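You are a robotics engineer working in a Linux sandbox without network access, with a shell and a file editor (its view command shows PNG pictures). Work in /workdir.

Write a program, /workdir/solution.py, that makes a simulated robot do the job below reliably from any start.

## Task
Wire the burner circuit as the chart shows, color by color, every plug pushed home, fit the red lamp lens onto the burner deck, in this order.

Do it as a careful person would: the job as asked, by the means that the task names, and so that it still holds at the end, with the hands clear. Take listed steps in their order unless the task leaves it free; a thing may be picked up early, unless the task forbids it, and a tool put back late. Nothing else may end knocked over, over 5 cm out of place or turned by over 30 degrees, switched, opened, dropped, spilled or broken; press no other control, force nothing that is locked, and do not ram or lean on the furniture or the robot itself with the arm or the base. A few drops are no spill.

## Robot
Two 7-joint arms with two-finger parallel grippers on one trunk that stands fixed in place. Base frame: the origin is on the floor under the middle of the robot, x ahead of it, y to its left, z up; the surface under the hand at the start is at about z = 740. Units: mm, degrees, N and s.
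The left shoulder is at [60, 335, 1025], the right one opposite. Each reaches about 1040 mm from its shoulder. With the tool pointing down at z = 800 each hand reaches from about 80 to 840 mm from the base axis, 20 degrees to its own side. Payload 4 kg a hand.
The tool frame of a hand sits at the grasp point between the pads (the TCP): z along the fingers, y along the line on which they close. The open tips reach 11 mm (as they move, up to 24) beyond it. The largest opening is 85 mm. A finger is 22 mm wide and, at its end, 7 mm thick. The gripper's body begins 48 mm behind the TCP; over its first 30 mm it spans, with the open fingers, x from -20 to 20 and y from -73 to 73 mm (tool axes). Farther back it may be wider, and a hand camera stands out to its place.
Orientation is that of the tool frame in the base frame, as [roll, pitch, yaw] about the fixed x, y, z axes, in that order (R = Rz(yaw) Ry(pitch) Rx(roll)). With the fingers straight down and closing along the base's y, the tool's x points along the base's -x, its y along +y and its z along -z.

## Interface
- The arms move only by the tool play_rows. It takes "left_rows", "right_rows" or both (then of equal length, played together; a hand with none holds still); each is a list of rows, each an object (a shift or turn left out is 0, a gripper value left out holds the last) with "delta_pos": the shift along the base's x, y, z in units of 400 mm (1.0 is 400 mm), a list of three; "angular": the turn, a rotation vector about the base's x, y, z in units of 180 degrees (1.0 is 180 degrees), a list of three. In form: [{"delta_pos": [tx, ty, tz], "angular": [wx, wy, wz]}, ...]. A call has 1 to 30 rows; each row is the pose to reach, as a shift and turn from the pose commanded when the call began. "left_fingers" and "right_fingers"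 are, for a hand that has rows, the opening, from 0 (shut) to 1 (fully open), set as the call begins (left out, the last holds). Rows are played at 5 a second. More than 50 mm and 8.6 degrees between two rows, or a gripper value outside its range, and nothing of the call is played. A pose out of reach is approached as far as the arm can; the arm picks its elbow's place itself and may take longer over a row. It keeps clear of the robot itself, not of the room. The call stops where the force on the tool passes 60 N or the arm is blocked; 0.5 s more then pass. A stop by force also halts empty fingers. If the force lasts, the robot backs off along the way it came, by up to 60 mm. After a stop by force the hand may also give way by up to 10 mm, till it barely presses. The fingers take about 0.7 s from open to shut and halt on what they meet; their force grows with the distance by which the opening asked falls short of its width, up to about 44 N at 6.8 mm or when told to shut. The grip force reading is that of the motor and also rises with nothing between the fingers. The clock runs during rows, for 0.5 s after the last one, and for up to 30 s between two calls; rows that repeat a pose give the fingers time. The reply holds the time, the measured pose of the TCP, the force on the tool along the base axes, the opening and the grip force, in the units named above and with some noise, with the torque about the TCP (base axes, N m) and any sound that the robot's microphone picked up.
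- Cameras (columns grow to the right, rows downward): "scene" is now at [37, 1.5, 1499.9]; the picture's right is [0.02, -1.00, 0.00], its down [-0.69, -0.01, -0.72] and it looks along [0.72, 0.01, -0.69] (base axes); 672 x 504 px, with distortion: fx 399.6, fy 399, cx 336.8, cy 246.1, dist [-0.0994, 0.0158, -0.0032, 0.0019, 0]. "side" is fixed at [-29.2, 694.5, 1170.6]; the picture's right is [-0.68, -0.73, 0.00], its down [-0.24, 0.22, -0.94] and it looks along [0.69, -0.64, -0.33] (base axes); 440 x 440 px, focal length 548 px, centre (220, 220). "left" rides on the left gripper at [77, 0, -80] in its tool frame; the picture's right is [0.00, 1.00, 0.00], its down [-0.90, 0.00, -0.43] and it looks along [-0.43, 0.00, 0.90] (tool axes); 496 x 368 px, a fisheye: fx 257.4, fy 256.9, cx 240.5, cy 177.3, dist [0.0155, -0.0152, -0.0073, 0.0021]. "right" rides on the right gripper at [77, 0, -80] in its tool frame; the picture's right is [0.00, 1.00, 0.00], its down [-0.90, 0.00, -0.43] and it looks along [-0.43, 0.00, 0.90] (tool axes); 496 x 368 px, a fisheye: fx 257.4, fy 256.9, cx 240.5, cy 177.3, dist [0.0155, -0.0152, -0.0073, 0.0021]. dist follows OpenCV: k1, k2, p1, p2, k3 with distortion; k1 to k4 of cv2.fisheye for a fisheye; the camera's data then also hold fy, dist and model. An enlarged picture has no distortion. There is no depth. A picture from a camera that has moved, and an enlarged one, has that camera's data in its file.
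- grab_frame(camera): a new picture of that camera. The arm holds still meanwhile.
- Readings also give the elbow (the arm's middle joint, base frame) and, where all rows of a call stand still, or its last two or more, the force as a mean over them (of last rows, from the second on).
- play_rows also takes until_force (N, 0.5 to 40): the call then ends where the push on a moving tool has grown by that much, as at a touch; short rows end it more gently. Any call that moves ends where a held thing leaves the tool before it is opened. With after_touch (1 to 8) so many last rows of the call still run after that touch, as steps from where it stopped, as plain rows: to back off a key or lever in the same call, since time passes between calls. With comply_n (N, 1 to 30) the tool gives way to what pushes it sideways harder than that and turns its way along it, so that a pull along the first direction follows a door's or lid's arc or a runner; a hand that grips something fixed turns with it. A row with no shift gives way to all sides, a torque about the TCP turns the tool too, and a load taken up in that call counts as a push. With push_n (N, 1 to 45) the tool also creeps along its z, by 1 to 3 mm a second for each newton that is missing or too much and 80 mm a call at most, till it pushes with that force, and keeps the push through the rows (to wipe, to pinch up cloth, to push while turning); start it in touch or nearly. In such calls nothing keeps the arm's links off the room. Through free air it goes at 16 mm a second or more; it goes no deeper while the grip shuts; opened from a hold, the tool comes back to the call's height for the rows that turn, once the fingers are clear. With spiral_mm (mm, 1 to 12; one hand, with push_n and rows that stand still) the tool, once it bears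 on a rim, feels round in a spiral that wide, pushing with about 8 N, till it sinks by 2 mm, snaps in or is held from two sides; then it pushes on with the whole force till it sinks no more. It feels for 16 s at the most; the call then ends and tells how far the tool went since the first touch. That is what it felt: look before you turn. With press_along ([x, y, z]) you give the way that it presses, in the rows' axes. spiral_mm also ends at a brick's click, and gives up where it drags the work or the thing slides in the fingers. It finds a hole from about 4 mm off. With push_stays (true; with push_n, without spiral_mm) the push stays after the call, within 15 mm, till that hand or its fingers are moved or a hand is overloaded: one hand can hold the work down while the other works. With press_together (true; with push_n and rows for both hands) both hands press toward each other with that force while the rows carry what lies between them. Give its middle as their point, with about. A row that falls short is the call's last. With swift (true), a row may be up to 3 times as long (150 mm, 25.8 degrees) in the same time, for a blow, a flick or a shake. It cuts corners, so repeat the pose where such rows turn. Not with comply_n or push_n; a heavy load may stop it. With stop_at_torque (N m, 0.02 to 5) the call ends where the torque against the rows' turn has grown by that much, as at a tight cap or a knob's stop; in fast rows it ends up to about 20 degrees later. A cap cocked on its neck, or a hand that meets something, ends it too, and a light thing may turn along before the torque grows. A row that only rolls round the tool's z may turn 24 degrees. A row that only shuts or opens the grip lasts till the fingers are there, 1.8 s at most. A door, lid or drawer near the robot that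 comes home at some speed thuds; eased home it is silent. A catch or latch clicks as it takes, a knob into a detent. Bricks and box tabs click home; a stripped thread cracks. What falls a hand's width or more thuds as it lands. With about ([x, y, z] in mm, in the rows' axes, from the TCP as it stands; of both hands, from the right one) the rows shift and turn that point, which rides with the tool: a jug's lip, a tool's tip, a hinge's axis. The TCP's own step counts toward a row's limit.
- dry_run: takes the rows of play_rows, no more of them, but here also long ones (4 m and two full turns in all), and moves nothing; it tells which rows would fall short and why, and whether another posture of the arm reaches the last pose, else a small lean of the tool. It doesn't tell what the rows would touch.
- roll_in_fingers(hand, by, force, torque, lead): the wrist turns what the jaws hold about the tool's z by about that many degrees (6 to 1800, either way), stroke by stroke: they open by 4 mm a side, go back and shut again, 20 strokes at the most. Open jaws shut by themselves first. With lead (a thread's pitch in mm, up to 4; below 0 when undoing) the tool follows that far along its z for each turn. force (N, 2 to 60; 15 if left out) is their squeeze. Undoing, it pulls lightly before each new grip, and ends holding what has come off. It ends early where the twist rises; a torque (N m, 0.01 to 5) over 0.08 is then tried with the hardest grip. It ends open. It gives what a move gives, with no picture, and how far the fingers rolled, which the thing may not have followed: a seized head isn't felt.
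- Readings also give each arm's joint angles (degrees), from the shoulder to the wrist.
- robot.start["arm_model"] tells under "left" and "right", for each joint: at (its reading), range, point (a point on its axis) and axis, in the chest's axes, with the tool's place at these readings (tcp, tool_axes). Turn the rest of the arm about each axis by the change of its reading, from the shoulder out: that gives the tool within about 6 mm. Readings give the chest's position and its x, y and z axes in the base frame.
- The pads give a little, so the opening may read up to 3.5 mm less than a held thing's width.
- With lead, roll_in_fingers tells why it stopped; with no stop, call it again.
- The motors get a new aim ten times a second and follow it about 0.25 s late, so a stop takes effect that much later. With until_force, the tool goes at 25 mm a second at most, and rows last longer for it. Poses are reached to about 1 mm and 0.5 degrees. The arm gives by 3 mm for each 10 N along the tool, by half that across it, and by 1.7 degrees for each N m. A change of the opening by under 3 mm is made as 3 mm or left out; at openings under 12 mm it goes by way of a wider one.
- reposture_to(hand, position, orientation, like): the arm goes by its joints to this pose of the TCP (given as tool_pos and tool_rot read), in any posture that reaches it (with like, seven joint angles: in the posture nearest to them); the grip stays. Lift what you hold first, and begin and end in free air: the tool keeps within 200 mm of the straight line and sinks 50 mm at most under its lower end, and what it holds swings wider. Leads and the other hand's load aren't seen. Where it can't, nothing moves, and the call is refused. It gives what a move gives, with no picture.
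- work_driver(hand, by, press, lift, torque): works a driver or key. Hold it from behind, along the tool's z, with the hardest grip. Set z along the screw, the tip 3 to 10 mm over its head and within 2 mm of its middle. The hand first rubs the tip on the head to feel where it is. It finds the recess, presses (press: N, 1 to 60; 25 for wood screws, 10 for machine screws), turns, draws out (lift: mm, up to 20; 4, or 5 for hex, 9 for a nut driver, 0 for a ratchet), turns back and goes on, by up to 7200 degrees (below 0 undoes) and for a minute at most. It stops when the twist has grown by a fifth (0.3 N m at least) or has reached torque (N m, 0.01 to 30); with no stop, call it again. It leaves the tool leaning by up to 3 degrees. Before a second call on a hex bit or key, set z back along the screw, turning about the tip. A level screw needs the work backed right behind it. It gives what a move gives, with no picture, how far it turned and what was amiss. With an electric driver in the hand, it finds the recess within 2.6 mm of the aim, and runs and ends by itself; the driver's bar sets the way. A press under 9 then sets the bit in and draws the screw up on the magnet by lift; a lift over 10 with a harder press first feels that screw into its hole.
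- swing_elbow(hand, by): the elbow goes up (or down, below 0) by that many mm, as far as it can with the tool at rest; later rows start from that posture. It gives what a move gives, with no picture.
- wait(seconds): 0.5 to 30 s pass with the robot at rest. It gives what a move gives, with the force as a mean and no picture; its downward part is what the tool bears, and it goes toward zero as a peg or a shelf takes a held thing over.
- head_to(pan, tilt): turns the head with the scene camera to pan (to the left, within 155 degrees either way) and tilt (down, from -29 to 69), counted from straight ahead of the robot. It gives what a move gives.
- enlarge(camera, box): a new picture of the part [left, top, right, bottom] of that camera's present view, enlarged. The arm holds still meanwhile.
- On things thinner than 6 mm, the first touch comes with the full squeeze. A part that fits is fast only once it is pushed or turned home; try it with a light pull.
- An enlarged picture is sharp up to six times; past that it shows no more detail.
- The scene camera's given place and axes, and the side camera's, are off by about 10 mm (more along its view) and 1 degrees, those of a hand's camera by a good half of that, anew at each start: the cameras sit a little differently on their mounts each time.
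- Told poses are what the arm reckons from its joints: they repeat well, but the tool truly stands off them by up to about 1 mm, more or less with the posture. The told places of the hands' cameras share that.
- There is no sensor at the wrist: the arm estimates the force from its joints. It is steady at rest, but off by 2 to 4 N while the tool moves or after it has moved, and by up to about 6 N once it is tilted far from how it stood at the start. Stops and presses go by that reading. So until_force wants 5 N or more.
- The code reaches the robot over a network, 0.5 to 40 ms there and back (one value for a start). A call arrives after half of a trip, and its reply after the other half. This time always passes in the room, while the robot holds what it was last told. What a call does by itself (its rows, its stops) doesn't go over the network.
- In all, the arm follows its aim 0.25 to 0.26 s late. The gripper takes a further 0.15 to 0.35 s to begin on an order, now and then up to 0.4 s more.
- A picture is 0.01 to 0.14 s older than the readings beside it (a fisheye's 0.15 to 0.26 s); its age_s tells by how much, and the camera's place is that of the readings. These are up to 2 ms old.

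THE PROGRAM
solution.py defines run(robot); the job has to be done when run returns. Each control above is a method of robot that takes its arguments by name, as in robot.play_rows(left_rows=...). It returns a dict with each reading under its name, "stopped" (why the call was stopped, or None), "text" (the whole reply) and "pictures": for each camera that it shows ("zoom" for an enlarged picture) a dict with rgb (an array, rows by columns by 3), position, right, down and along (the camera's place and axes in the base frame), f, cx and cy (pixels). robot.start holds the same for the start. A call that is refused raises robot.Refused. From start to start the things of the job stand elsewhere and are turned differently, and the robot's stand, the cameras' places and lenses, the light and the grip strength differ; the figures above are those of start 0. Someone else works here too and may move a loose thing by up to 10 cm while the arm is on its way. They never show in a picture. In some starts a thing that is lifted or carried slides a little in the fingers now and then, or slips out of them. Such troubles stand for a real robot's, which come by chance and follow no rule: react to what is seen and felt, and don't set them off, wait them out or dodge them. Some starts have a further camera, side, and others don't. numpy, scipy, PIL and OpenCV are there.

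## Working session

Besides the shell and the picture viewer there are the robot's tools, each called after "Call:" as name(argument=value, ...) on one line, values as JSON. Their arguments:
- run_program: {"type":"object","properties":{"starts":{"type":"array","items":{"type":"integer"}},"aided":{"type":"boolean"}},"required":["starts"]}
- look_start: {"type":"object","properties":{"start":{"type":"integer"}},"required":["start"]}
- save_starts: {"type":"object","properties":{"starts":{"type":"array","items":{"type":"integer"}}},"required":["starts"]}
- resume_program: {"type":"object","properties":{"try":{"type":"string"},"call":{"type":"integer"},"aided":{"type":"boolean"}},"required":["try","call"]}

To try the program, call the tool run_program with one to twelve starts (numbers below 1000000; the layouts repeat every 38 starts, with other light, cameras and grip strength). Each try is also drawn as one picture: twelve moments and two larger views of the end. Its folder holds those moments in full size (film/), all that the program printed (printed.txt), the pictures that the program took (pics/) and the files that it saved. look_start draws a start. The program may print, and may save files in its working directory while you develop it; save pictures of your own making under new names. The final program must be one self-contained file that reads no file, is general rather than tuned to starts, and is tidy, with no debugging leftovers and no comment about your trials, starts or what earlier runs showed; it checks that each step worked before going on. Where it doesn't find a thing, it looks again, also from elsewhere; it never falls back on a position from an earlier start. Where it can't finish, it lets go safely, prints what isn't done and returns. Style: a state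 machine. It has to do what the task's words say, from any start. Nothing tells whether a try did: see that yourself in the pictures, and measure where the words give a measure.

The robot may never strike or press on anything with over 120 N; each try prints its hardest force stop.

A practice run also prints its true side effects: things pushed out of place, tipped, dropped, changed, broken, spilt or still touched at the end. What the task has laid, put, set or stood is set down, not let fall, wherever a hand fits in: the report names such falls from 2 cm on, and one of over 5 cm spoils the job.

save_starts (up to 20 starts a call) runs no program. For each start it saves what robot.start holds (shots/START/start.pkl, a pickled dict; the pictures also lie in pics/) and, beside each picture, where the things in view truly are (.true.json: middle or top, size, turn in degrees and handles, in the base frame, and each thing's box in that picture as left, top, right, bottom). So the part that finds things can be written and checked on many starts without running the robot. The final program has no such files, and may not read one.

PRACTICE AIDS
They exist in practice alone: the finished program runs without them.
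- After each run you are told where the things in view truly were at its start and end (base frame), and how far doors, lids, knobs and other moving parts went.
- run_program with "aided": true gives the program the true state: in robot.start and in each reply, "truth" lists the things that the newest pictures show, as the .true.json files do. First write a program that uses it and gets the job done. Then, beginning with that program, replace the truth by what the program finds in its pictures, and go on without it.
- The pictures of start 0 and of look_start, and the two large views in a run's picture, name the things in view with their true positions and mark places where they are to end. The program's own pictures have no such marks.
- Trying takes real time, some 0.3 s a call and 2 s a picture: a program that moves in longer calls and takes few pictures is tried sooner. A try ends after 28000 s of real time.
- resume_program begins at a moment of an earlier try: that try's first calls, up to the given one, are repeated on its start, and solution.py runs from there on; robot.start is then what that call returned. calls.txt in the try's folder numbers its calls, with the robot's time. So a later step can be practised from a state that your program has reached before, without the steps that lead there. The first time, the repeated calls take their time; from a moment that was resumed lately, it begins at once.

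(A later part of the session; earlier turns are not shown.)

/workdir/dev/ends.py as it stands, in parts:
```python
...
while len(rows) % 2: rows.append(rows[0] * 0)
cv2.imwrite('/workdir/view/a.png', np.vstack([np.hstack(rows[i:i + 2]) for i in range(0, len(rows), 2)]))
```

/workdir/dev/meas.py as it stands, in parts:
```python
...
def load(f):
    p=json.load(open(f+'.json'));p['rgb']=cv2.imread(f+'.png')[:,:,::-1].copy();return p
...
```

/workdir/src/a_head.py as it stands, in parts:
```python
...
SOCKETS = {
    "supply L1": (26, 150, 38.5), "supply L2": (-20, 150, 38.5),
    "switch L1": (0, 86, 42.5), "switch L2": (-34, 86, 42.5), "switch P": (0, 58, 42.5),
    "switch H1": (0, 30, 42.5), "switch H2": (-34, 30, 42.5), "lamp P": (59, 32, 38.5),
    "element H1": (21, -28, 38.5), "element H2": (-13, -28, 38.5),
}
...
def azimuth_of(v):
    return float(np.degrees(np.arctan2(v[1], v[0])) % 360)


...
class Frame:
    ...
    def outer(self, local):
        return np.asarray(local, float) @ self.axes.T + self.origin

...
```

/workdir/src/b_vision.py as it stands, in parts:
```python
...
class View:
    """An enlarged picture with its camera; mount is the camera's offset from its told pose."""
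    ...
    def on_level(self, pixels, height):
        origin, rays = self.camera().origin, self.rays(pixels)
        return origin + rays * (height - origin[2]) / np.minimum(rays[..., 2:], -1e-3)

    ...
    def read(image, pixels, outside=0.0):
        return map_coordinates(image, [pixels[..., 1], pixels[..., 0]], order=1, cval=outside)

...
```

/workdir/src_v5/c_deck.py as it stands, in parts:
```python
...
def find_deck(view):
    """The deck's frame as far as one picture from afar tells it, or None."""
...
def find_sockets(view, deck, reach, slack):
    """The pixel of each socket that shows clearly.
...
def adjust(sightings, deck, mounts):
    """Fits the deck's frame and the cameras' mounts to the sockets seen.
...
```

Call:
run_program(starts=[1005,2033,3063,4019,5010,6003,7000,8015,9042,10001])

```text
start 1005: the program ran to its end; ended at 868 s after 492 calls; force stops 0; side effects: none; picture: runs/035_start1005/film.png
truly, at the start (base frame, mm): black wire middle [816.0, 212.0, 743.0]; black bullet plug middle [760.0, 139.0, 745.0], turned 151.0 degrees; black bullet plug middle [801.0, 122.0, 745.0], turned -18.0 degrees; red wire middle [675.0, 355.0, 743.0]; red bullet plug middle [642.0, 270.0, 745.0], turned 169.0 degrees; red bullet plug middle [686.0, 264.0, 745.0], turned 2.0 degrees; orange wire middle [455.0, 279.0, 743.0]; orange bullet plug middle [461.0, 188.0, 745.0], turned 25.0 degrees; orange bullet plug middle [503.0, 201.0, 745.0], turned 21.0 degrees; yellow wire middle [798.0, -281.0, 743.0]; yellow bullet plug middle [751.0, -202.0, 745.0], turned 18.0 degrees; yellow bullet plug middle [793.0, -189.0, 745.0], turned 21.0 degrees; blue wire middle [579.0, -361.0, 743.0]; blue bullet plug middle [609.0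, -274.0, 745.0], turned 131.0 degrees; blue bullet plug middle [646.0, -299.0, 745.0], turned -22.0 degrees; burner deck middle [648.0, -5.0, 764.0], turned -90.0 degrees
truly, at the end (base frame, mm): black wire middle [816.0, 212.0, 743.0]; black bullet plug middle [760.0, 139.0, 745.0], turned 151.0 degrees; black bullet plug middle [801.0, 122.0, 745.0], turned -18.0 degrees; red wire middle [675.0, 355.0, 743.0]; red bullet plug middle [642.0, 270.0, 745.0], turned 169.0 degrees; red bullet plug middle [686.0, 264.0, 745.0], turned 2.0 degrees; orange wire middle [455.0, 279.0, 743.0]; orange bullet plug middle [461.0, 188.0, 745.0], turned 25.0 degrees; orange bullet plug middle [503.0, 201.0, 745.0], turned 21.0 degrees; yellow wire middle [798.0, -281.0, 743.0]; yellow bullet plug middle [751.0, -202.0, 745.0], turned 18.0 degrees; yellow bullet plug middle [793.0, -189.0, 745.0], turned 21.0 degrees; blue wire middle [579.0, -361.0, 743.0]; blue bullet plug middle [609.0, -274.0, 745.0], turned 131.0 degrees; blue bullet plug middle [646.0, -299.0, 745.0], turned -22.0 degrees; burner deck middle [648.0, -5.0, 764.0], turned -90.0 degrees
the black plug is not where it was seen
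the black plug is not where it was seen
there is no room for the fingers round the black plug
there is no room for the fingers round the black plug
there is no room for the fingers round the black plug
the left arm fell short of its goal
there is no room for the fingers round the black plug
the black plug is not where it was seen
there is no room for the fingers round the black plug
the black plug is not where it was seen
the black plug is not where it was seen
the black plug is not to be seen
there is no room for the fingers round the black plug
there is no room for the fingers round the black plug
there is no room for the fingers round the black plug
not done: the black wire from supply L1 to switch L1
not done: the red wire from supply L2 to switch L2
not done: the orange wire from switch P to lamp P
not done: the yellow wire from switch H1 to element H1
not done: the blue wire from switch H2 to element H2
not done: the red lens on the lamp

start 2033: the program ran to its end; ended at 624 s after 454 calls; force stops 0; side effects: none; picture: runs/035_start2033/film.png
truly, at the start (base frame, mm): black wire middle [671.0, 376.0, 743.0]; black bullet plug middle [640.0, 290.0, 745.0], turned 168.0 degrees; black bullet plug middle [684.0, 285.0, 745.0], turned -1.0 degrees; red wire middle [575.0, 395.0, 743.0]; red bullet plug middle [563.0, 305.0, 745.0], turned -177.0 degrees; red bullet plug middle [606.0, 309.0, 745.0], turned 16.0 degrees; orange wire middle [448.0, 361.0, 743.0]; orange bullet plug middle [393.0, 288.0, 745.0], turned -17.0 degrees; orange bullet plug middle [433.0, 271.0, 745.0], turned -21.0 degrees; yellow wire middle [705.0, -264.0, 743.0]; yellow bullet plug middle [694.0, -173.0, 745.0], turned -4.0 degrees; yellow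 bullet plug middle [738.0, -178.0, 745.0], turned -4.0 degrees; blue wire middle [578.0, -351.0, 743.0]; blue bullet plug middle [561.0, -261.0, 745.0], turned 160.0 degrees; blue bullet plug middle [605.0, -264.0, 745.0], turned 8.0 degrees; burner deck middle [598.0, 45.0, 764.0], turned -90.0 degrees
truly, at the end (base frame, mm): black wire middle [671.0, 376.0, 743.0]; black bullet plug middle [640.0, 290.0, 745.0], turned 168.0 degrees; black bullet plug middle [684.0, 285.0, 745.0], turned -1.0 degrees; red wire middle [575.0, 395.0, 743.0]; red bullet plug middle [563.0, 305.0, 745.0], turned -177.0 degrees; red bullet plug middle [606.0, 309.0, 745.0], turned 16.0 degrees; orange wire middle [448.0, 361.0, 743.0]; orange bullet plug middle [393.0, 288.0, 745.0], turned -17.0 degrees; orange bullet plug middle [433.0, 271.0, 745.0], turned -21.0 degrees; yellow wire middle [705.0, -264.0, 743.0]; yellow bullet plug middle [694.0, -173.0, 745.0], turned -4.0 degrees; yellow bullet plug middle [738.0, -178.0, 745.0], turned -4.0 degrees; blue wire middle [578.0, -351.0, 743.0]; blue bullet plug middle [561.0, -261.0, 745.0], turned 160.0 degrees; blue bullet plug middle [605.0, -264.0, 745.0], turned 8.0 degrees; burner deck middle [598.0, 45.0, 764.0], turned -90.0 degrees
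the sockets are not to be seen
the sockets are not to be seen
the sockets are not to be seen
the sockets are not to be seen
the sockets are not to be seen
the sockets are not to be seen
the sockets are not to be seen
the sockets are not to be seen
the sockets are not to be seen
the sockets are not to be seen
the sockets are not to be seen
the sockets are not to be seen
the sockets are not to be seen
the sockets are not to be seen
the sockets are not to be seen
not done: the black wire from supply L1 to switch L1
not done: the red wire from supply L2 to switch L2
not done: the orange wire from switch P to lamp P
not done: the yellow wire from switch H1 to element H1
not done: the blue wire from switch H2 to element H2
not done: the red lens on the lamp

start 3063: the program ran to its end; ended at 805 s after 599 calls; force stops 0; side effects: none; picture: runs/035_start3063/film.png
truly, at the start (base frame, mm): black wire middle [673.0, 267.0, 743.0]; black bullet plug middle [631.0, 186.0, 745.0], turned 161.0 degrees; black bullet plug middle [674.0, 176.0, 745.0], turned -8.0 degrees; red wire middle [554.0, 283.0, 743.0]; red bullet plug middle [524.0, 197.0, 745.0], turned 171.0 degrees; red bullet plug middle [568.0, 192.0, 745.0], turned 4.0 degrees; orange wire middle [457.0, 307.0, 743.0]; orange bullet plug middle [421.0, 223.0, 745.0], turned -2.0 degrees; orange bullet plug middle [465.0, 216.0, 745.0], turned -6.0 degrees; yellow wire middle [730.0, -316.0, 743.0]; yellow bullet plug middle [703.0, -228.0, 745.0], turned 6.0 degrees; yellow bullet plug middle [747.0, -226.0, 745.0], turned 7.0 degrees; blue wire middle [567.0, -429.0, 743.0]; blue bullet plug middle [515.0, -354.0, 745.0], turned -175.0 degrees; blue bullet plug middle [557.0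, -339.0, 745.0], turned 32.0 degrees; burner deck middle [598.0, -55.0, 764.0], turned -90.0 degrees
truly, at the end (base frame, mm): black wire middle [644.0, 52.0, 803.0]; black bullet plug middle [624.0, 95.0, 787.0], turned -170.0 degrees; black bullet plug middle [598.0, 31.0, 791.0], turned 110.0 degrees; red wire middle [610.0, 60.0, 813.0]; red bullet plug middle [578.0, 95.0, 787.0], turned -165.0 degrees; red bullet plug middle [564.0, 31.0, 791.0], turned 109.0 degrees; orange wire middle [654.0, 21.0, 807.0]; orange bullet plug middle [598.0, 3.0, 791.0], turned -120.0 degrees; orange bullet plug middle [657.0, -23.0, 787.0], turned 109.0 degrees; yellow wire middle [648.0, -48.0, 854.0]; yellow bullet plug middle [598.0, -25.0, 791.0], turned 33.0 degrees; yellow bullet plug middle [619.0, -83.0, 787.0], turned 5.0 degrees; blue wire middle [617.0, -48.0, 819.0]; blue bullet plug middle [585.0, -83.0, 787.0], turned -3.0 degrees; blue bullet plug middle [564.0, -25.0, 791.0], turned 104.0 degrees; burner deck middle [598.0, -55.0, 764.0], turned -90.0 degrees

start 4019: the program ran to its end; ended at 818 s after 598 calls; force stops 0; side effects: none; picture: runs/035_start4019/film.png
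truly, at the start (base frame, mm): black wire middle [650.0, 278.0, 743.0]; black bullet plug middle [639.0, 187.0, 745.0], turned -178.0 degrees; black bullet plug middle [683.0, 193.0, 745.0], turned 12.0 degrees; red wire middle [506.0, 318.0, 743.0]; red bullet plug middle [542.0, 234.0, 745.0], turned -147.0 degrees; red bullet plug middle [577.0, 261.0, 745.0], turned 47.0 degrees; orange wire middle [376.0, 266.0, 743.0]; orange bullet plug middle [403.0, 179.0, 745.0], turned 35.0 degrees; orange bullet plug middle [441.0, 202.0, 745.0], turned 33.0 degrees; yellow wire middle [739.0, -362.0, 743.0]; yellow bullet plug middle [701.0, -278.0, 745.0], turned 14.0 degrees; yellow bullet plug middle [744.0, -270.0, 745.0], turned 14.0 degrees; blue wire middle [565.0, -369.0, 743.0]; blue bullet plug middle [536.0, -282.0, 745.0], turned 168.0 degrees; blue bullet plug middle [580.0, -279.0, 745.0], turned 15.0 degrees; burner deck middle [598.0, -55.0, 764.0], turned -90.0 degrees
truly, at the end (base frame, mm): black wire middle [651.0, 72.0, 814.0]; black bullet plug middle [598.0, 31.0, 791.0], turned 175.0 degrees; black bullet plug middle [624.0, 95.0, 787.0], turned 172.0 degrees; red wire middle [617.0, 44.0, 817.0]; red bullet plug middle [578.0, 95.0, 787.0], turned -161.0 degrees; red bullet plug middle [564.0, 31.0, 791.0], turned 106.0 degrees; orange wire middle [650.0, 13.0, 798.0]; orange bullet plug middle [598.0, 3.0, 791.0], turned -119.0 degrees; orange bullet plug middle [657.0, -23.0, 787.0], turned 109.0 degrees; yellow wire middle [648.0, -45.0, 812.0]; yellow bullet plug middle [619.0, -83.0, 787.0], turned 5.0 degrees; yellow bullet plug middle [598.0, -25.0, 791.0], turned 106.0 degrees; blue wire middle [616.0, -39.0, 827.0]; blue bullet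 plug middle [585.0, -83.0, 787.0], turned 0.0 degrees; blue bullet plug middle [564.0, -25.0, 791.0], turned 100.0 degrees; burner deck middle [598.0, -55.0, 764.0], turned -90.0 degrees

start 5010: the program ran to its end; ended at 810 s after 607 calls; force stops 0; side effects: none; picture: runs/035_start5010/film.png
truly, at the start (base frame, mm): black wire middle [707.0, 369.0, 743.0]; black bullet plug middle [725.0, 278.0, 745.0], turned -155.0 degrees; black bullet plug middle [764.0, 298.0, 745.0], turned -158.0 degrees; red wire middle [638.0, 356.0, 743.0]; red bullet plug middle [611.0, 269.0, 745.0], turned 0.0 degrees; red bullet plug middle [655.0, 265.0, 745.0], turned -4.0 degrees; orange wire middle [538.0, 320.0, 743.0]; orange bullet plug middle [521.0, 231.0, 745.0], turned 10.0 degrees; orange bullet plug middle [565.0, 233.0, 745.0], turned 6.0 degrees; yellow wire middle [814.0, -337.0, 743.0]; yellow bullet plug middle [758.0, -265.0, 745.0], turned 27.0 degrees; yellow bullet plug middle [798.0, -247.0, 745.0], turned 28.0 degrees; blue wire middle [653.0, -315.0, 743.0]; blue bullet plug middle [590.0, -248.0, 745.0], turned -167.0 degrees; blue bullet plug middle [628.0, -227.0, 745.0], turned 40.0 degrees; burner deck middle [648.0, -5.0, 764.0], turned -90.0 degrees
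truly, at the end (base frame, mm): black wire middle [694.0, 102.0, 803.0]; black bullet plug middle [674.0, 145.0, 787.0], turned -174.0 degrees; black bullet plug middle [648.0, 81.0, 791.0], turned 111.0 degrees; red wire middle [660.0, 110.0, 812.0]; red bullet plug middle [628.0, 145.0, 787.0], turned -160.0 degrees; red bullet plug middle [614.0, 81.0, 791.0], turned 107.0 degrees; orange wire middle [705.0, 68.0, 805.0]; orange bullet plug middle [648.0, 53.0, 791.0], turned -119.0 degrees; orange bullet plug middle [707.0, 27.0, 787.0], turned 110.0 degrees; yellow wire middle [701.0, 6.0, 820.0]; yellow bullet plug middle [669.0, -33.0, 787.0], turned 3.0 degrees; yellow bullet plug middle [648.0, 25.0, 791.0], turned 111.0 degrees; blue wire middle [666.0, 12.0, 828.0]; blue bullet plug middle [635.0, -33.0, 787.0], turned -3.0 degrees; blue bullet plug middle [614.0, 25.0, 792.0], turned 106.0 degrees; burner deck middle [648.0, -5.0, 764.0], turned -90.0 degrees
the red plug has moved in the fingers

start 6003: the program ran to its end; ended at 818 s after 588 calls; force stops 0; side effects: none; picture: runs/035_start6003/film.png
truly, at the start (base frame, mm): black wire middle [697.0, 453.0, 743.0]; black bullet plug middle [710.0, 362.0, 745.0], turned -163.0 degrees; black bullet plug middle [751.0, 379.0, 745.0], turned 28.0 degrees; red wire middle [620.0, 483.0, 743.0]; red bullet plug middle [625.0, 392.0, 745.0], turned -168.0 degrees; red bullet plug middle [667.0, 405.0, 745.0], turned 26.0 degrees; orange wire middle [484.0, 334.0, 743.0]; orange bullet plug middle [482.0, 243.0, 745.0], turned 20.0 degrees; orange bullet plug middle [525.0, 252.0, 745.0], turned 16.0 degrees; yellow wire middle [669.0, -266.0, 743.0]; yellow bullet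 plug middle [682.0, -175.0, 745.0], turned -19.0 degrees; yellow bullet plug middle [723.0, -192.0, 745.0], turned -18.0 degrees; blue wire middle [591.0, -292.0, 743.0]; blue bullet plug middle [557.0, -207.0, 745.0], turned 172.0 degrees; blue bullet plug middle [601.0, -202.0, 745.0], turned 18.0 degrees; burner deck middle [648.0, 95.0, 764.0], turned -90.0 degrees
truly, at the end (base frame, mm): black wire middle [694.0, 203.0, 802.0]; black bullet plug middle [674.0, 245.0, 787.0], turned -174.0 degrees; black bullet plug middle [648.0, 181.0, 791.0], turned 112.0 degrees; red wire middle [660.0, 209.0, 814.0]; red bullet plug middle [628.0, 245.0, 787.0], turned -164.0 degrees; red bullet plug middle [614.0, 181.0, 791.0], turned 109.0 degrees; orange wire middle [708.0, 171.0, 801.0]; orange bullet plug middle [648.0, 153.0, 791.0], turned -119.0 degrees; orange bullet plug middle [707.0, 127.0, 787.0], turned 112.0 degrees; yellow wire middle [700.0, 105.0, 818.0]; yellow bullet plug middle [669.0, 67.0, 787.0], turned -1.0 degrees; yellow bullet plug middle [648.0, 125.0, 791.0], turned 107.0 degrees; blue wire middle [667.0, 111.0, 827.0]; blue bullet plug middle [635.0, 67.0, 787.0], turned -6.0 degrees; blue bullet plug middle [614.0, 125.0, 791.0], turned 104.0 degrees; burner deck middle [648.0, 95.0, 764.0], turned -90.0 degrees

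start 7000: the program ran to its end; ended at 901 s after 618 calls; force stops 0; side effects: none; picture: runs/035_start7000/film.png
truly, at the start (base frame, mm): black wire middle [630.0, 341.0, 743.0]; black bullet plug middle [605.0, 253.0, 745.0], turned 173.0 degrees; black bullet plug middle [649.0, 251.0, 745.0], turned 3.0 degrees; red wire middle [458.0, 382.0, 743.0]; red bullet plug middle [441.0, 293.0, 745.0], turned 180.0 degrees; red bullet plug middle [485.0, 295.0, 745.0], turned 13.0 degrees; orange wire middle [298.0, 339.0, 743.0]; orange bullet plug middle [303.0, 248.0, 745.0], turned 23.0 degrees; orange bullet plug middle [345.0, 261.0, 745.0], turned 19.0 degrees; yellow wire middle [547.0, -266.0, 743.0]; yellow bullet plug middle [527.0, -177.0, 745.0], turned 2.0 degrees; yellow bullet plug middle [571.0, -178.0, 745.0], turned 3.0 degrees; blue wire middle [416.0, -280.0, 743.0]; blue bullet plug middle [450.0, -195.0, 745.0], turned 128.0 degrees; blue bullet plug middle [486.0, -221.0, 745.0], turned -25.0 degrees; burner deck middle [498.0, 45.0, 764.0], turned -90.0 degrees
truly, at the end (base frame, mm): black wire middle [545.0, 156.0, 801.0]; black bullet plug middle [524.0, 195.0, 787.0], turned -136.0 degrees; black bullet plug middle [498.0, 131.0, 791.0], turned 110.0 degrees; red wire middle [517.0, 163.0, 828.0]; red bullet plug middle [478.0, 195.0, 787.0], turned -114.0 degrees; red bullet plug middle [464.0, 131.0, 791.0], turned 111.0 degrees; orange wire middle [561.0, 117.0, 800.0]; orange bullet plug middle [498.0, 103.0, 791.0], turned -121.0 degrees; orange bullet plug middle [557.0, 77.0, 787.0], turned 112.0 degrees; yellow wire middle [551.0, 56.0, 821.0]; yellow bullet plug middle [519.0, 17.0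, 787.0], turned 1.0 degrees; yellow bullet plug middle [498.0, 75.0, 791.0], turned 109.0 degrees; blue wire middle [518.0, 62.0, 828.0]; blue bullet plug middle [485.0, 17.0, 787.0], turned -20.0 degrees; blue bullet plug middle [464.0, 75.0, 791.0], turned 104.0 degrees; burner deck middle [498.0, 45.0, 764.0], turned -90.0 degrees

start 8015: the program ran to its end; ended at 861 s after 619 calls; force stops 0; side effects: none; picture: runs/035_start8015/film.png
truly, at the start (base frame, mm): black wire middle [679.0, 374.0, 743.0]; black bullet plug middle [640.0, 291.0, 745.0], turned 163.0 degrees; black bullet plug middle [683.0, 283.0, 745.0], turned -6.0 degrees; red wire middle [570.0, 440.0, 743.0]; red bullet plug middle [566.0, 348.0, 746.0], turned 97.0 degrees; red bullet plug middle [609.0, 358.0, 745.0], turned 11.0 degrees; orange wire middle [549.0, 416.0, 744.0]; orange bullet plug middle [481.0, 356.0, 745.0], turned 145.0 degrees; orange bullet plug middle [517.0, 331.0, 745.0], turned 145.0 degrees; yellow wire middle [756.0, -327.0, 743.0]; yellow bullet plug middle [716.0, -244.0, 745.0], turned 15.0 degrees; yellow bullet plug middle [760.0, -235.0, 745.0], turned 15.0 degrees; blue wire middle [585.0, -283.0, 743.0]; blue bullet plug middle [592.0, -191.0, 745.0], turned 146.0 degrees; blue bullet plug middle [634.0, -205.0, 745.0], turned -7.0 degrees; burner deck middle [598.0, 45.0, 764.0], turned -90.0 degrees
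truly, at the end (base frame, mm): black wire middle [650.0, 171.0, 809.0]; black bullet plug middle [598.0, 131.0, 791.0], turned 157.0 degrees; black bullet plug middle [624.0, 195.0, 787.0], turned 178.0 degrees; red wire middle [616.0, 141.0, 819.0]; red bullet plug middle [578.0, 195.0, 787.0], turned -168.0 degrees; red bullet plug middle [564.0, 131.0, 791.0], turned 109.0 degrees; orange wire middle [651.0, 116.0, 800.0]; orange bullet plug middle [598.0, 103.0, 791.0], turned -117.0 degrees; orange bullet plug middle [657.0, 77.0, 787.0], turned 109.0 degrees; yellow wire middle [646.0, 52.0, 809.0]; yellow bullet plug middle [619.0, 17.0, 787.0], turned 14.0 degrees; yellow bullet plug middle [598.0, 75.0, 791.0], turned 105.0 degrees; blue wire middle [616.0, 62.0, 827.0]; blue bullet plug middle [585.0, 17.0, 787.0], turned -7.0 degrees; blue bullet plug middle [564.0, 75.0, 791.0], turned 106.0 degrees; burner deck middle [598.0, 45.0, 764.0], turned -90.0 degrees

start 9042: the program ran to its end; ended at 800 s after 590 calls; force stops 0; side effects: none; picture: runs/035_start9042/film.png
truly, at the start (base frame, mm): black wire middle [755.0, 227.0, 743.0]; black bullet plug middle [699.0, 155.0, 745.0], turned 150.0 degrees; black bullet plug middle [739.0, 137.0, 745.0], turned -19.0 degrees; red wire middle [632.0, 254.0, 743.0]; red bullet plug middle [595.0, 171.0, 745.0], turned 166.0 degrees; red bullet plug middle [638.0, 163.0, 745.0], turned -1.0 degrees; orange wire middle [490.0, 113.0, 743.0]; orange bullet plug middle [441.0, 36.0, 745.0], turned -12.0 degrees; orange bullet plug middle [482.0, 22.0, 745.0], turned -16.0 degrees; yellow wire middle [766.0, -446.0, 743.0]; yellow bullet plug middle [802.0, -361.0, 745.0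], turned -33.0 degrees; yellow bullet plug middle [837.0, -388.0, 745.0], turned -33.0 degrees; blue wire middle [629.0, -461.0, 743.0]; blue bullet plug middle [627.0, -369.0, 745.0], turned 151.0 degrees; blue bullet plug middle [670.0, -379.0, 745.0], turned -2.0 degrees; burner deck middle [648.0, -105.0, 764.0], turned -90.0 degrees
truly, at the end (base frame, mm): black wire middle [695.0, 2.0, 802.0]; black bullet plug middle [674.0, 45.0, 787.0], turned -171.0 degrees; black bullet plug middle [648.0, -19.0, 791.0], turned 110.0 degrees; red wire middle [661.0, 9.0, 816.0]; red bullet plug middle [628.0, 45.0, 787.0], turned -166.0 degrees; red bullet plug middle [614.0, -19.0, 791.0], turned 108.0 degrees; orange wire middle [705.0, -29.0, 803.0]; orange bullet plug middle [648.0, -47.0, 791.0], turned -118.0 degrees; orange bullet plug middle [707.0, -73.0, 787.0], turned 111.0 degrees; yellow wire middle [701.0, -95.0, 817.0]; yellow bullet plug middle [669.0, -133.0, 787.0], turned -6.0 degrees; yellow bullet plug middle [648.0, -75.0, 791.0], turned 110.0 degrees; blue wire middle [667.0, -92.0, 828.0]; blue bullet plug middle [635.0, -133.0, 787.0], turned -5.0 degrees; blue bullet plug middle [614.0, -75.0, 791.0], turned 104.0 degrees; burner deck middle [648.0, -105.0, 764.0], turned -90.0 degrees

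start 10001: the program ran to its end; ended at 841 s after 601 calls; force stops 0; side effects: none; picture: runs/035_start10001/film.png
truly, at the start (base frame, mm): black wire middle [703.0, 424.0, 743.0]; black bullet plug middle [727.0, 336.0, 745.0], turned -152.0 degrees; black bullet plug middle [766.0, 357.0, 745.0], turned 33.0 degrees; red wire middle [610.0, 475.0, 744.0]; red bullet plug middle [642.0, 397.0, 746.0], turned -176.0 degrees; red bullet plug middle [671.0, 404.0, 745.0], turned -151.0 degrees; orange wire middle [553.0, 460.0, 744.0]; orange bullet plug middle [540.0, 365.0, 745.0], turned 5.0 degrees; orange bullet plug middle [583.0, 378.0, 745.0], turned -175.0 degrees; yellow wire middle [701.0, -284.0, 743.0]; yellow bullet plug middle [675.0, -196.0, 745.0], turned 6.0 degrees; yellow bullet plug middle [719.0, -194.0, 745.0], turned 6.0 degrees; blue wire middle [498.0, -196.0, 743.0]; blue bullet plug middle [525.0, -109.0, 745.0], turned 133.0 degrees; blue bullet plug middle [562.0, -131.0, 745.0], turned -20.0 degrees; burner deck middle [648.0, 95.0, 764.0], turned -90.0 degrees
truly, at the end (base frame, mm): black wire middle [691.0, 207.0, 798.0]; black bullet plug middle [674.0, 245.0, 787.0], turned -170.0 degrees; black bullet plug middle [648.0, 181.0, 791.0], turned 110.0 degrees; red wire middle [662.0, 209.0, 817.0]; red bullet plug middle [628.0, 245.0, 787.0], turned -150.0 degrees; red bullet plug middle [614.0, 181.0, 791.0], turned 107.0 degrees; orange wire middle [714.0, 169.0, 796.0]; orange bullet plug middle [648.0, 153.0, 791.0], turned -116.0 degrees; orange bullet plug middle [707.0, 127.0, 787.0], turned 111.0 degrees; yellow wire middle [700.0, 105.0, 816.0]; yellow bullet plug middle [669.0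, 67.0, 787.0], turned -2.0 degrees; yellow bullet plug middle [648.0, 125.0, 791.0], turned 109.0 degrees; blue wire middle [666.0, 112.0, 827.0]; blue bullet plug middle [635.0, 67.0, 787.0], turned -6.0 degrees; blue bullet plug middle [614.0, 125.0, 791.0], turned 104.0 degrees; burner deck middle [648.0, 95.0, 764.0], turned -90.0 degrees
```

```bash
cd /workdir && ls runs/035_start1005 runs/035_start1005/pics | head -60; head -70 runs/035_start1005/calls.txt | cut -c1-160
```

```text
runs/035_start1005:
calls.txt
film
film.png
pics
printed.txt
solution.py

runs/035_start1005/pics:
000_left.json
000_left.png
000_right.json
000_right.png
000_scene.json
000_scene.png
000_side.json
000_side.png
005_scene.json
005_scene.png
006_zoom.json
006_zoom.png
007_zoom.json
007_zoom.png
011_zoom.json
011_zoom.png
013_zoom.json
013_zoom.png
015_zoom.json
015_zoom.png
018_zoom.json
018_zoom.png
020_zoom.json
020_zoom.png
027_zoom.json
027_zoom.png
029_zoom.json
029_zoom.png
031_zoom.json
031_zoom.png
034_zoom.json
034_zoom.png
036_zoom.json
036_zoom.png
042_scene.json
042_scene.png
043_zoom.json
043_zoom.png
045_scene.json
045_scene.png
046_zoom.json
046_zoom.png
048_scene.json
048_scene.png
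049_zoom.json
049_zoom.png
053_zoom.json
053_zoom.png
058_zoom.json
058_zoom.png
065_scene.json
1 4.9 s reposture_to
2 8.8 s reposture_to
3 9.9 s head_to
4 9.9 s grab_frame
5 10.0 s enlarge
6 10.3 s enlarge
7 14.1 s reposture_to
8 16.2 s play_rows
9 16.2 s enlarge
10 17.8 s play_rows
11 17.8 s enlarge
12 19.3 s play_rows
13 19.4 s enlarge
14 21.3 s play_rows
15 21.3 s enlarge
16 22.9 s play_rows
17 22.9 s enlarge
18 23.8 s play_rows
19 28.5 s reposture_to
20 33.0 s reposture_to
21 35.3 s play_rows
22 35.4 s enlarge
23 36.9 s play_rows
24 36.9 s enlarge
25 38.5 s play_rows
26 38.5 s enlarge
27 40.4 s play_rows
28 40.5 s enlarge
29 42.0 s play_rows
30 42.1 s enlarge
31 43.0 s play_rows
32 48.5 s reposture_to
33 54.4 s head_to
34 54.5 s grab_frame
35 54.5 s enlarge
36 56.3 s head_to
37 56.4 s grab_frame
38 56.4 s enlarge
39 57.9 s head_to
40 57.9 s grab_frame
41 58.0 s enlarge
42 62.5 s reposture_to
43 64.5 s play_rows
44 64.5 s enlarge
45 72.4 s reposture_to
46 73.5 s play_rows
47 76.1 s play_rows
48 76.1 s enlarge
49 77.7 s swing_elbow
50 79.7 s play_rows
51 90.2 s reposture_to
52 91.4 s head_to
53 91.5 s grab_frame
54 91.5 s enlarge
55 93.3 s head_to
56 93.3 s grab_frame
57 93.4 s enlarge
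58 94.9 s head_to
59 94.9 s grab_frame
60 94.9 s enlarge
61 99.5 s reposture_to
62 100.9 s play_rows
63 100.9 s enlarge
64 108.8 s reposture_to
65 110.0 s play_rows
66 112.5 s play_rows
67 112.5 s enlarge
68 114.5 s swing_elbow
69 116.4 s play_rows
70 127.0 s reposture_to
```

View /workdir/runs/035_start1005/film.png

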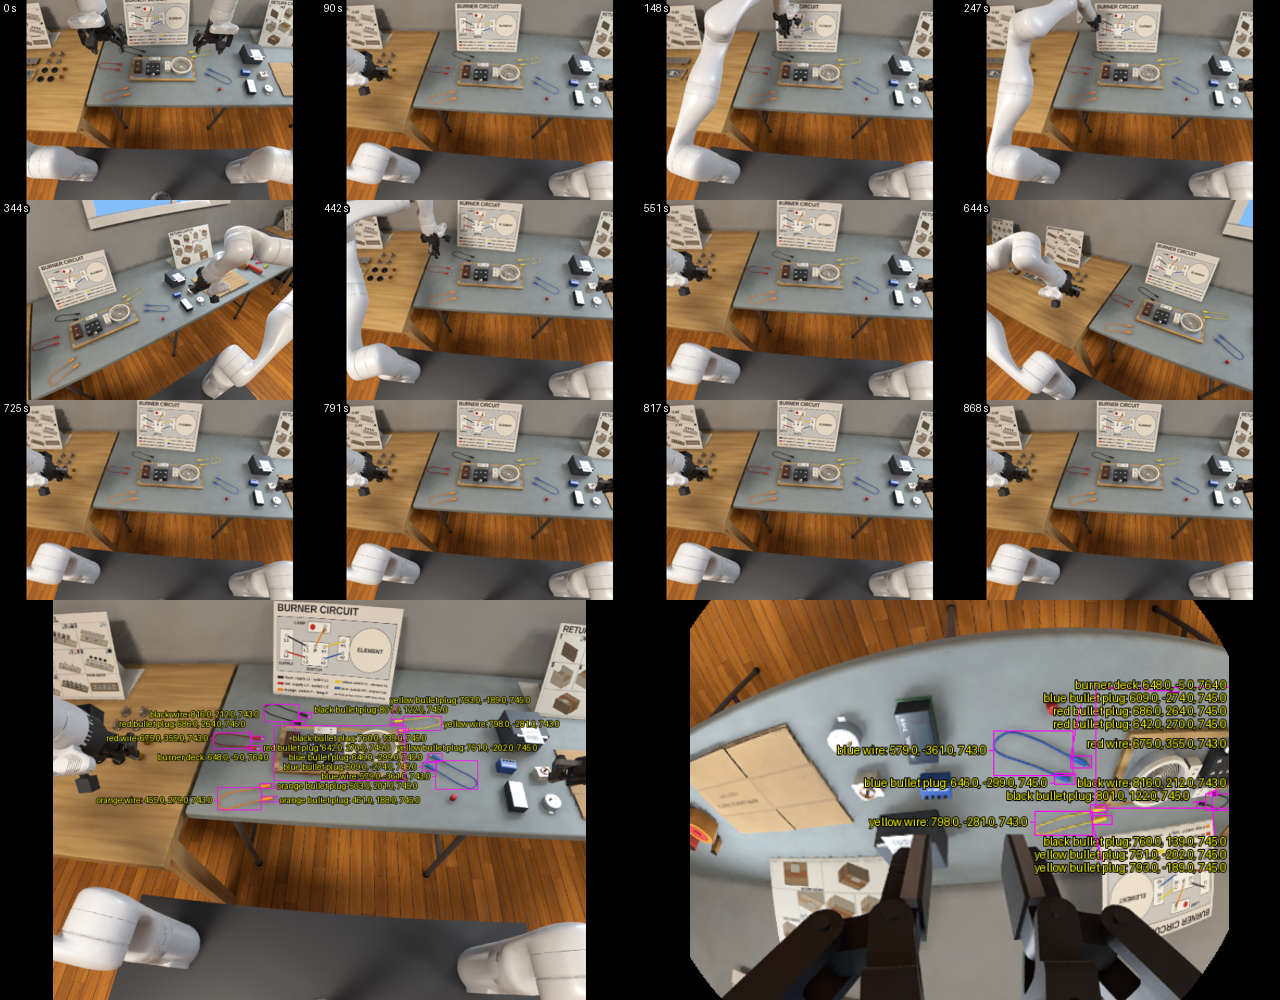

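View /workdir/runs/035_start2033/film.png

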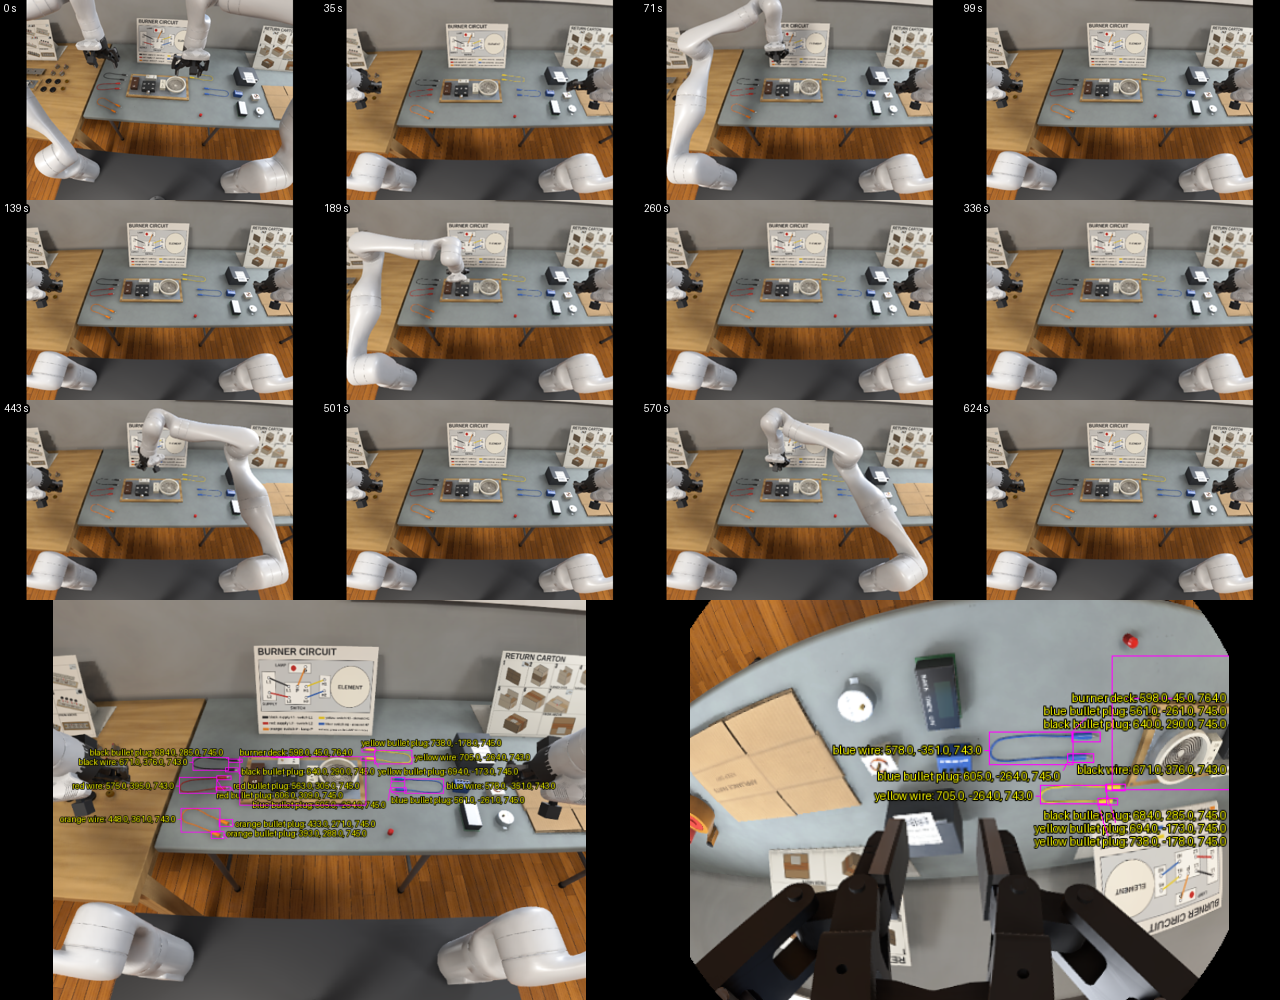

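```bash
cd /workdir && cat > dev/zs.py <<'EOF'
# zs.py RUN_startN size cols first count : montage of enlarged pictures
import sys, glob, cv2, numpy as np, os
d, size, cols, a, n = sys.argv[1], *map(int, sys.argv[2:6])
fs = sorted(glob.glob(f'/workdir/runs/{d}/pics/*zoom.png'))[a:a + n]
ims = []
for f in fs:
    im = cv2.imread(f); s = size / max(im.shape[:2]); im = cv2.resize(im, None, fx=s, fy=s, interpolation=cv2.INTER_AREA)
    c = np.zeros((size, size, 3), np.uint8); c[:im.shape[0], :im.shape[1]] = im[:size, :size]
    cv2.putText(c, os.path.basename(f)[:3], (4, 18), 0, 0.55, (0, 255, 0), 2); ims.append(c)
while len(ims) % cols: ims.append(ims[0] * 0)
cv2.imwrite('/workdir/view/a.png', np.vstack([np.hstack(ims[i:i + cols]) for i in range(0, len(ims), cols)]))
EOF
python dev/zs.py 035_start2033 320 4 0 12; cat runs/035_start2033/pics/007_zoom.json | head -c 600; ls dev
```

```text
{"position": [28.3, -0.6, 1483.5], "right": [-0.0077, -1.0, 0.0], "down": [-0.8014, 0.0062, -0.5981], "along": [0.5981, -0.0046, -0.8014], "f": 592.7, "cx": 339.9, "cy": 249.7, "age_s": 0.049}b1.py
b2.py
ba0.pkl
ba0.py
base.py
c1.py
col.py
ends.py
fake.py
fitl.py
fk.sh
hooks.py
k2.py
k3.py
k4.py
k5.py
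k6.py
k7.py
kin.py
last.py
lg.sh
lib.py
m2.py
meas.py
mkfault.py
montage.py
p1.py
p2.py
p3.py
pushes.py
sum.sh
sv.py
t2.py
t3.py
t4.py
t5.py
t6.py
u1.py
v9.py
x_behind.py
x_fault.py
x_lens2.py
x_side.py
zs.py
```

View /workdir/view/a.png

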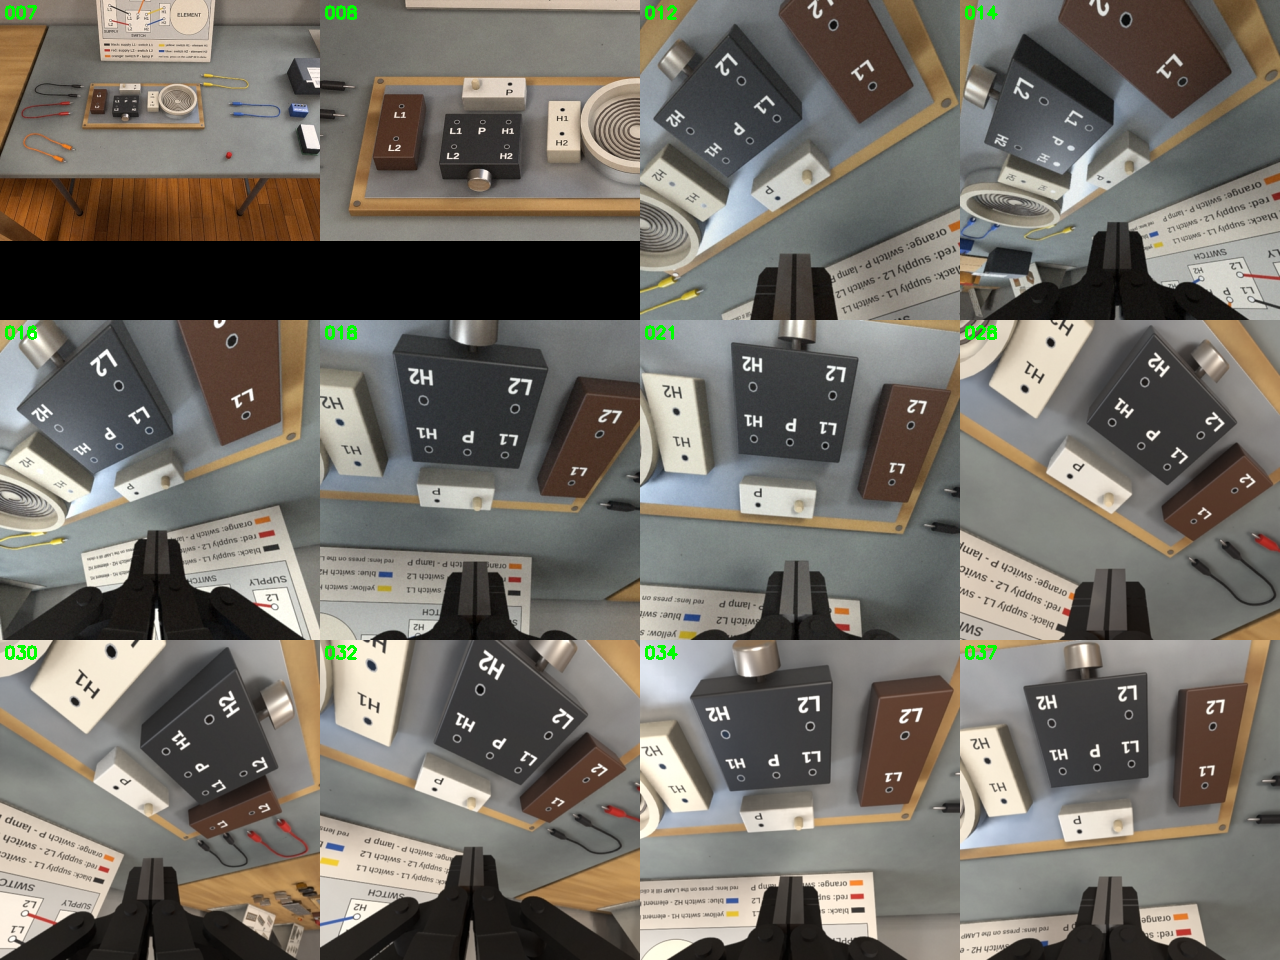

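```bash
cd /workdir && cat > dev/cal.py <<'EOF'
import sys, glob, json, cv2, numpy as np
sys.path.insert(0, '/workdir')
np.set_printoptions(suppress=True, precision=2, linewidth=200)
exec(''.join(open(f).read() for f in sorted(glob.glob('/workdir/src/*.py'))))
def pic(f):
    d = json.load(open(f[:-3] + 'json')); d['rgb'] = cv2.imread(f)[..., ::-1].copy(); return d
def calviews(d):
    fs = sorted(glob.glob(d + '/pics/*zoom.png'))[:12]
    mounts = {n: np.zeros(6) for n in ('scene', 'left', 'right')}
    names = ['scene'] * 2 + ['left'] * 5 + ['right'] * 5
    return [View(n, pic(f), mounts[n]) for n, f in zip(names, fs)], mounts
if __name__ == '__main__':
    views, mounts = calviews('/workdir/runs/' + sys.argv[1])
    deck = find_deck(views.pop(0)); print(deck.origin, azimuth_of(deck.axes[:, 0]))
    for reach, slack, needed in ((35, 4.0, 1), (20, 3.0, 2), (3, 1.5, 3), (1, 1.0, 3)):
        s = [(v, find_sockets(v, deck, reach, slack)) for v in views]
        print([len(x[1]) for x in s])
        for v, seen in s:
            if reach > 10 and seen:
                o = np.array([v.on_level(p, deck.outer(SOCKETS[n])[2]) - deck.outer(SOCKETS[n]) for n, p in seen.items()])[:, :2]
                print('   ', v.name, o.mean(0), o.min(0), o.max(0))
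        s = [(v, x) for v, x in s if len(x) >= 6]
        deck, miss = adjust(s, deck, mounts); print(deck.origin, azimuth_of(deck.axes[:, 0]), miss, mounts)
EOF
python dev/cal.py 035_start2033
```

```text
[636.  54. 740.] 0.0
[10, 4, 1, 3, 3, 3, 3, 6, 3, 3, 3]
    scene [ 1.27 -0.4 ] [ 0.37 -0.62] [ 2.43 -0.16]
    left [-14.26  -5.08] [-17.    -5.93] [-13.21  -4.34]
    left [7.46 5.73] [7.46 5.73] [7.46 5.73]
    left [-14.52  -6.54] [-14.75  -7.29] [-14.19  -5.55]
    left [-14.1 -12.2] [-14.33 -13.41] [-13.84 -11.  ]
    left [-12.65 -12.44] [-12.89 -14.98] [-12.36  -9.94]
    right [ -7.36 -16.64] [ -7.65 -16.73] [ -7.05 -16.52]
    right [ -6.94 -20.09] [ -8.02 -21.8 ] [ -5.87 -17.77]
    right [-10.18 -16.8 ] [-10.39 -17.83] [-10.03 -15.73]
    right [-14.06 -11.12] [-14.58 -11.76] [-13.59 -10.55]
    right [-11.73 -12.15] [-12.13 -12.41] [-11.27 -11.91]
[629.05  40.86 737.26] 359.8097995032037 0.0493936943938138 {'scene': array([12.15, -7.19, -5.7 , -0.91,  0.07, -0.24]), 'left': array([ 0., -0., -0.,  0.,  0., -0.]), 'right': array([ 3.98,  2.6 ,  2.91,  0.5 , -0.29,  0.39])}
[10, 4, 1, 3, 3, 2, 3, 6, 3, 3, 3]
    scene [0.01 0.04] [-0.06  0.01] [0.07 0.07]
    left [-6.17  6.26] [-8.1   4.63] [-5.07  7.67]
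    left [16.72 15.52] [16.72 15.52] [16.72 15.52]
    left [-6.12  4.29] [-6.35  2.44] [-5.91  6.46]
    left [-5.17  0.34] [-5.31 -1.87] [-5.01  2.57]
    left [-5.   -1.51] [-5.5  -3.18] [-4.49  0.15]
    right [-0.56  0.73] [-0.68  0.31] [-0.41  1.13]
    right [ 0.67 -0.68] [-0.39 -2.23] [2.33 0.16]
    right [-1.48  1.14] [-1.56  1.07] [-1.4   1.22]
    right [-3.2   4.49] [-3.33  4.42] [-3.11  4.57]
    right [-2.38  3.94] [-2.5   3.21] [-2.18  4.65]
[629.13  40.87 737.28] 359.8051166111564 0.04232985204771467 {'scene': array([12.17, -7.2 , -5.63, -0.91,  0.07, -0.23]), 'left': array([ 0.,  0., -0.,  0.,  0.,  0.]), 'right': array([ 3.99,  2.59,  2.93,  0.48, -0.31,  0.37])}
[10, 0, 0, 0, 0, 1, 3, 5, 3, 3, 3]
[623.33  52.04 738.59] 359.6271755754565 0.029171802975668015 {'scene': array([ -0.  ,  -3.37, -10.17,  -0.93,   0.12,  -0.09]), 'left': array([ 0.,  0., -0.,  0., -0.,  0.]), 'right': array([ 0., -0., -0., -0.,  0., -0.])}
[10, 0, 1, 0, 0, 0, 0, 0, 0, 0, 0]
[623.34  52.03 738.59] 359.62803669205397 0.029170778794906482 {'scene': array([ -0.  ,  -3.38, -10.18,  -0.93,   0.12,  -0.09]), 'left': array([ 0.,  0., -0., -0., -0., -0.]), 'right': array([-0., -0.,  0., -0.,  0.,  0.])}
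```

```bash
cd /workdir && python dev/zs.py 035_start1005 320 4 12 16; sed -n 70,130p runs/035_start1005/calls.txt | tr '\n' ';'
```

```text
70 127.0 s reposture_to;71 128.3 s head_to;72 128.3 s grab_frame;73 128.4 s enlarge;74 130.2 s head_to;75 130.2 s grab_frame;76 130.3 s enlarge;77 131.8 s head_to;78 131.8 s grab_frame;79 131.8 s enlarge;80 136.5 s reposture_to;81 137.8 s play_rows;82 137.8 s enlarge;83 139.5 s play_rows;84 142.1 s play_rows;85 142.1 s enlarge;86 143.2 s play_rows;87 144.7 s play_rows;88 145.4 s play_rows;89 147.6 s play_rows;90 152.8 s reposture_to;91 154.0 s head_to;92 154.1 s grab_frame;93 154.1 s enlarge;94 156.0 s head_to;95 156.0 s grab_frame;96 156.0 s enlarge;97 157.5 s head_to;98 157.5 s grab_frame;99 157.6 s enlarge;100 162.2 s reposture_to;101 163.5 s play_rows;102 163.5 s enlarge;103 165.2 s play_rows;104 167.7 s play_rows;105 167.7 s enlarge;106 168.9 s play_rows;107 170.3 s play_rows;108 171.1 s play_rows;109 173.2 s play_rows;110 178.4 s reposture_to;111 179.7 s head_to;112 179.7 s grab_frame;113 179.7 s enlarge;114 181.5 s head_to;115 181.6 s grab_frame;116 181.6 s enlarge;117 183.1 s head_to;118 183.1 s grab_frame;119 183.2 s enlarge;120 187.8 s reposture_to;121 189.1 s play_rows;122 189.1 s enlarge;123 190.8 s play_rows;124 193.3 s play_rows;125 193.3 s enlarge;126 194.5 s play_rows;127 195.9 s play_rows;128 196.6 s play_rows;129 198.7 s play_rows;130 203.9 s reposture_to;
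```

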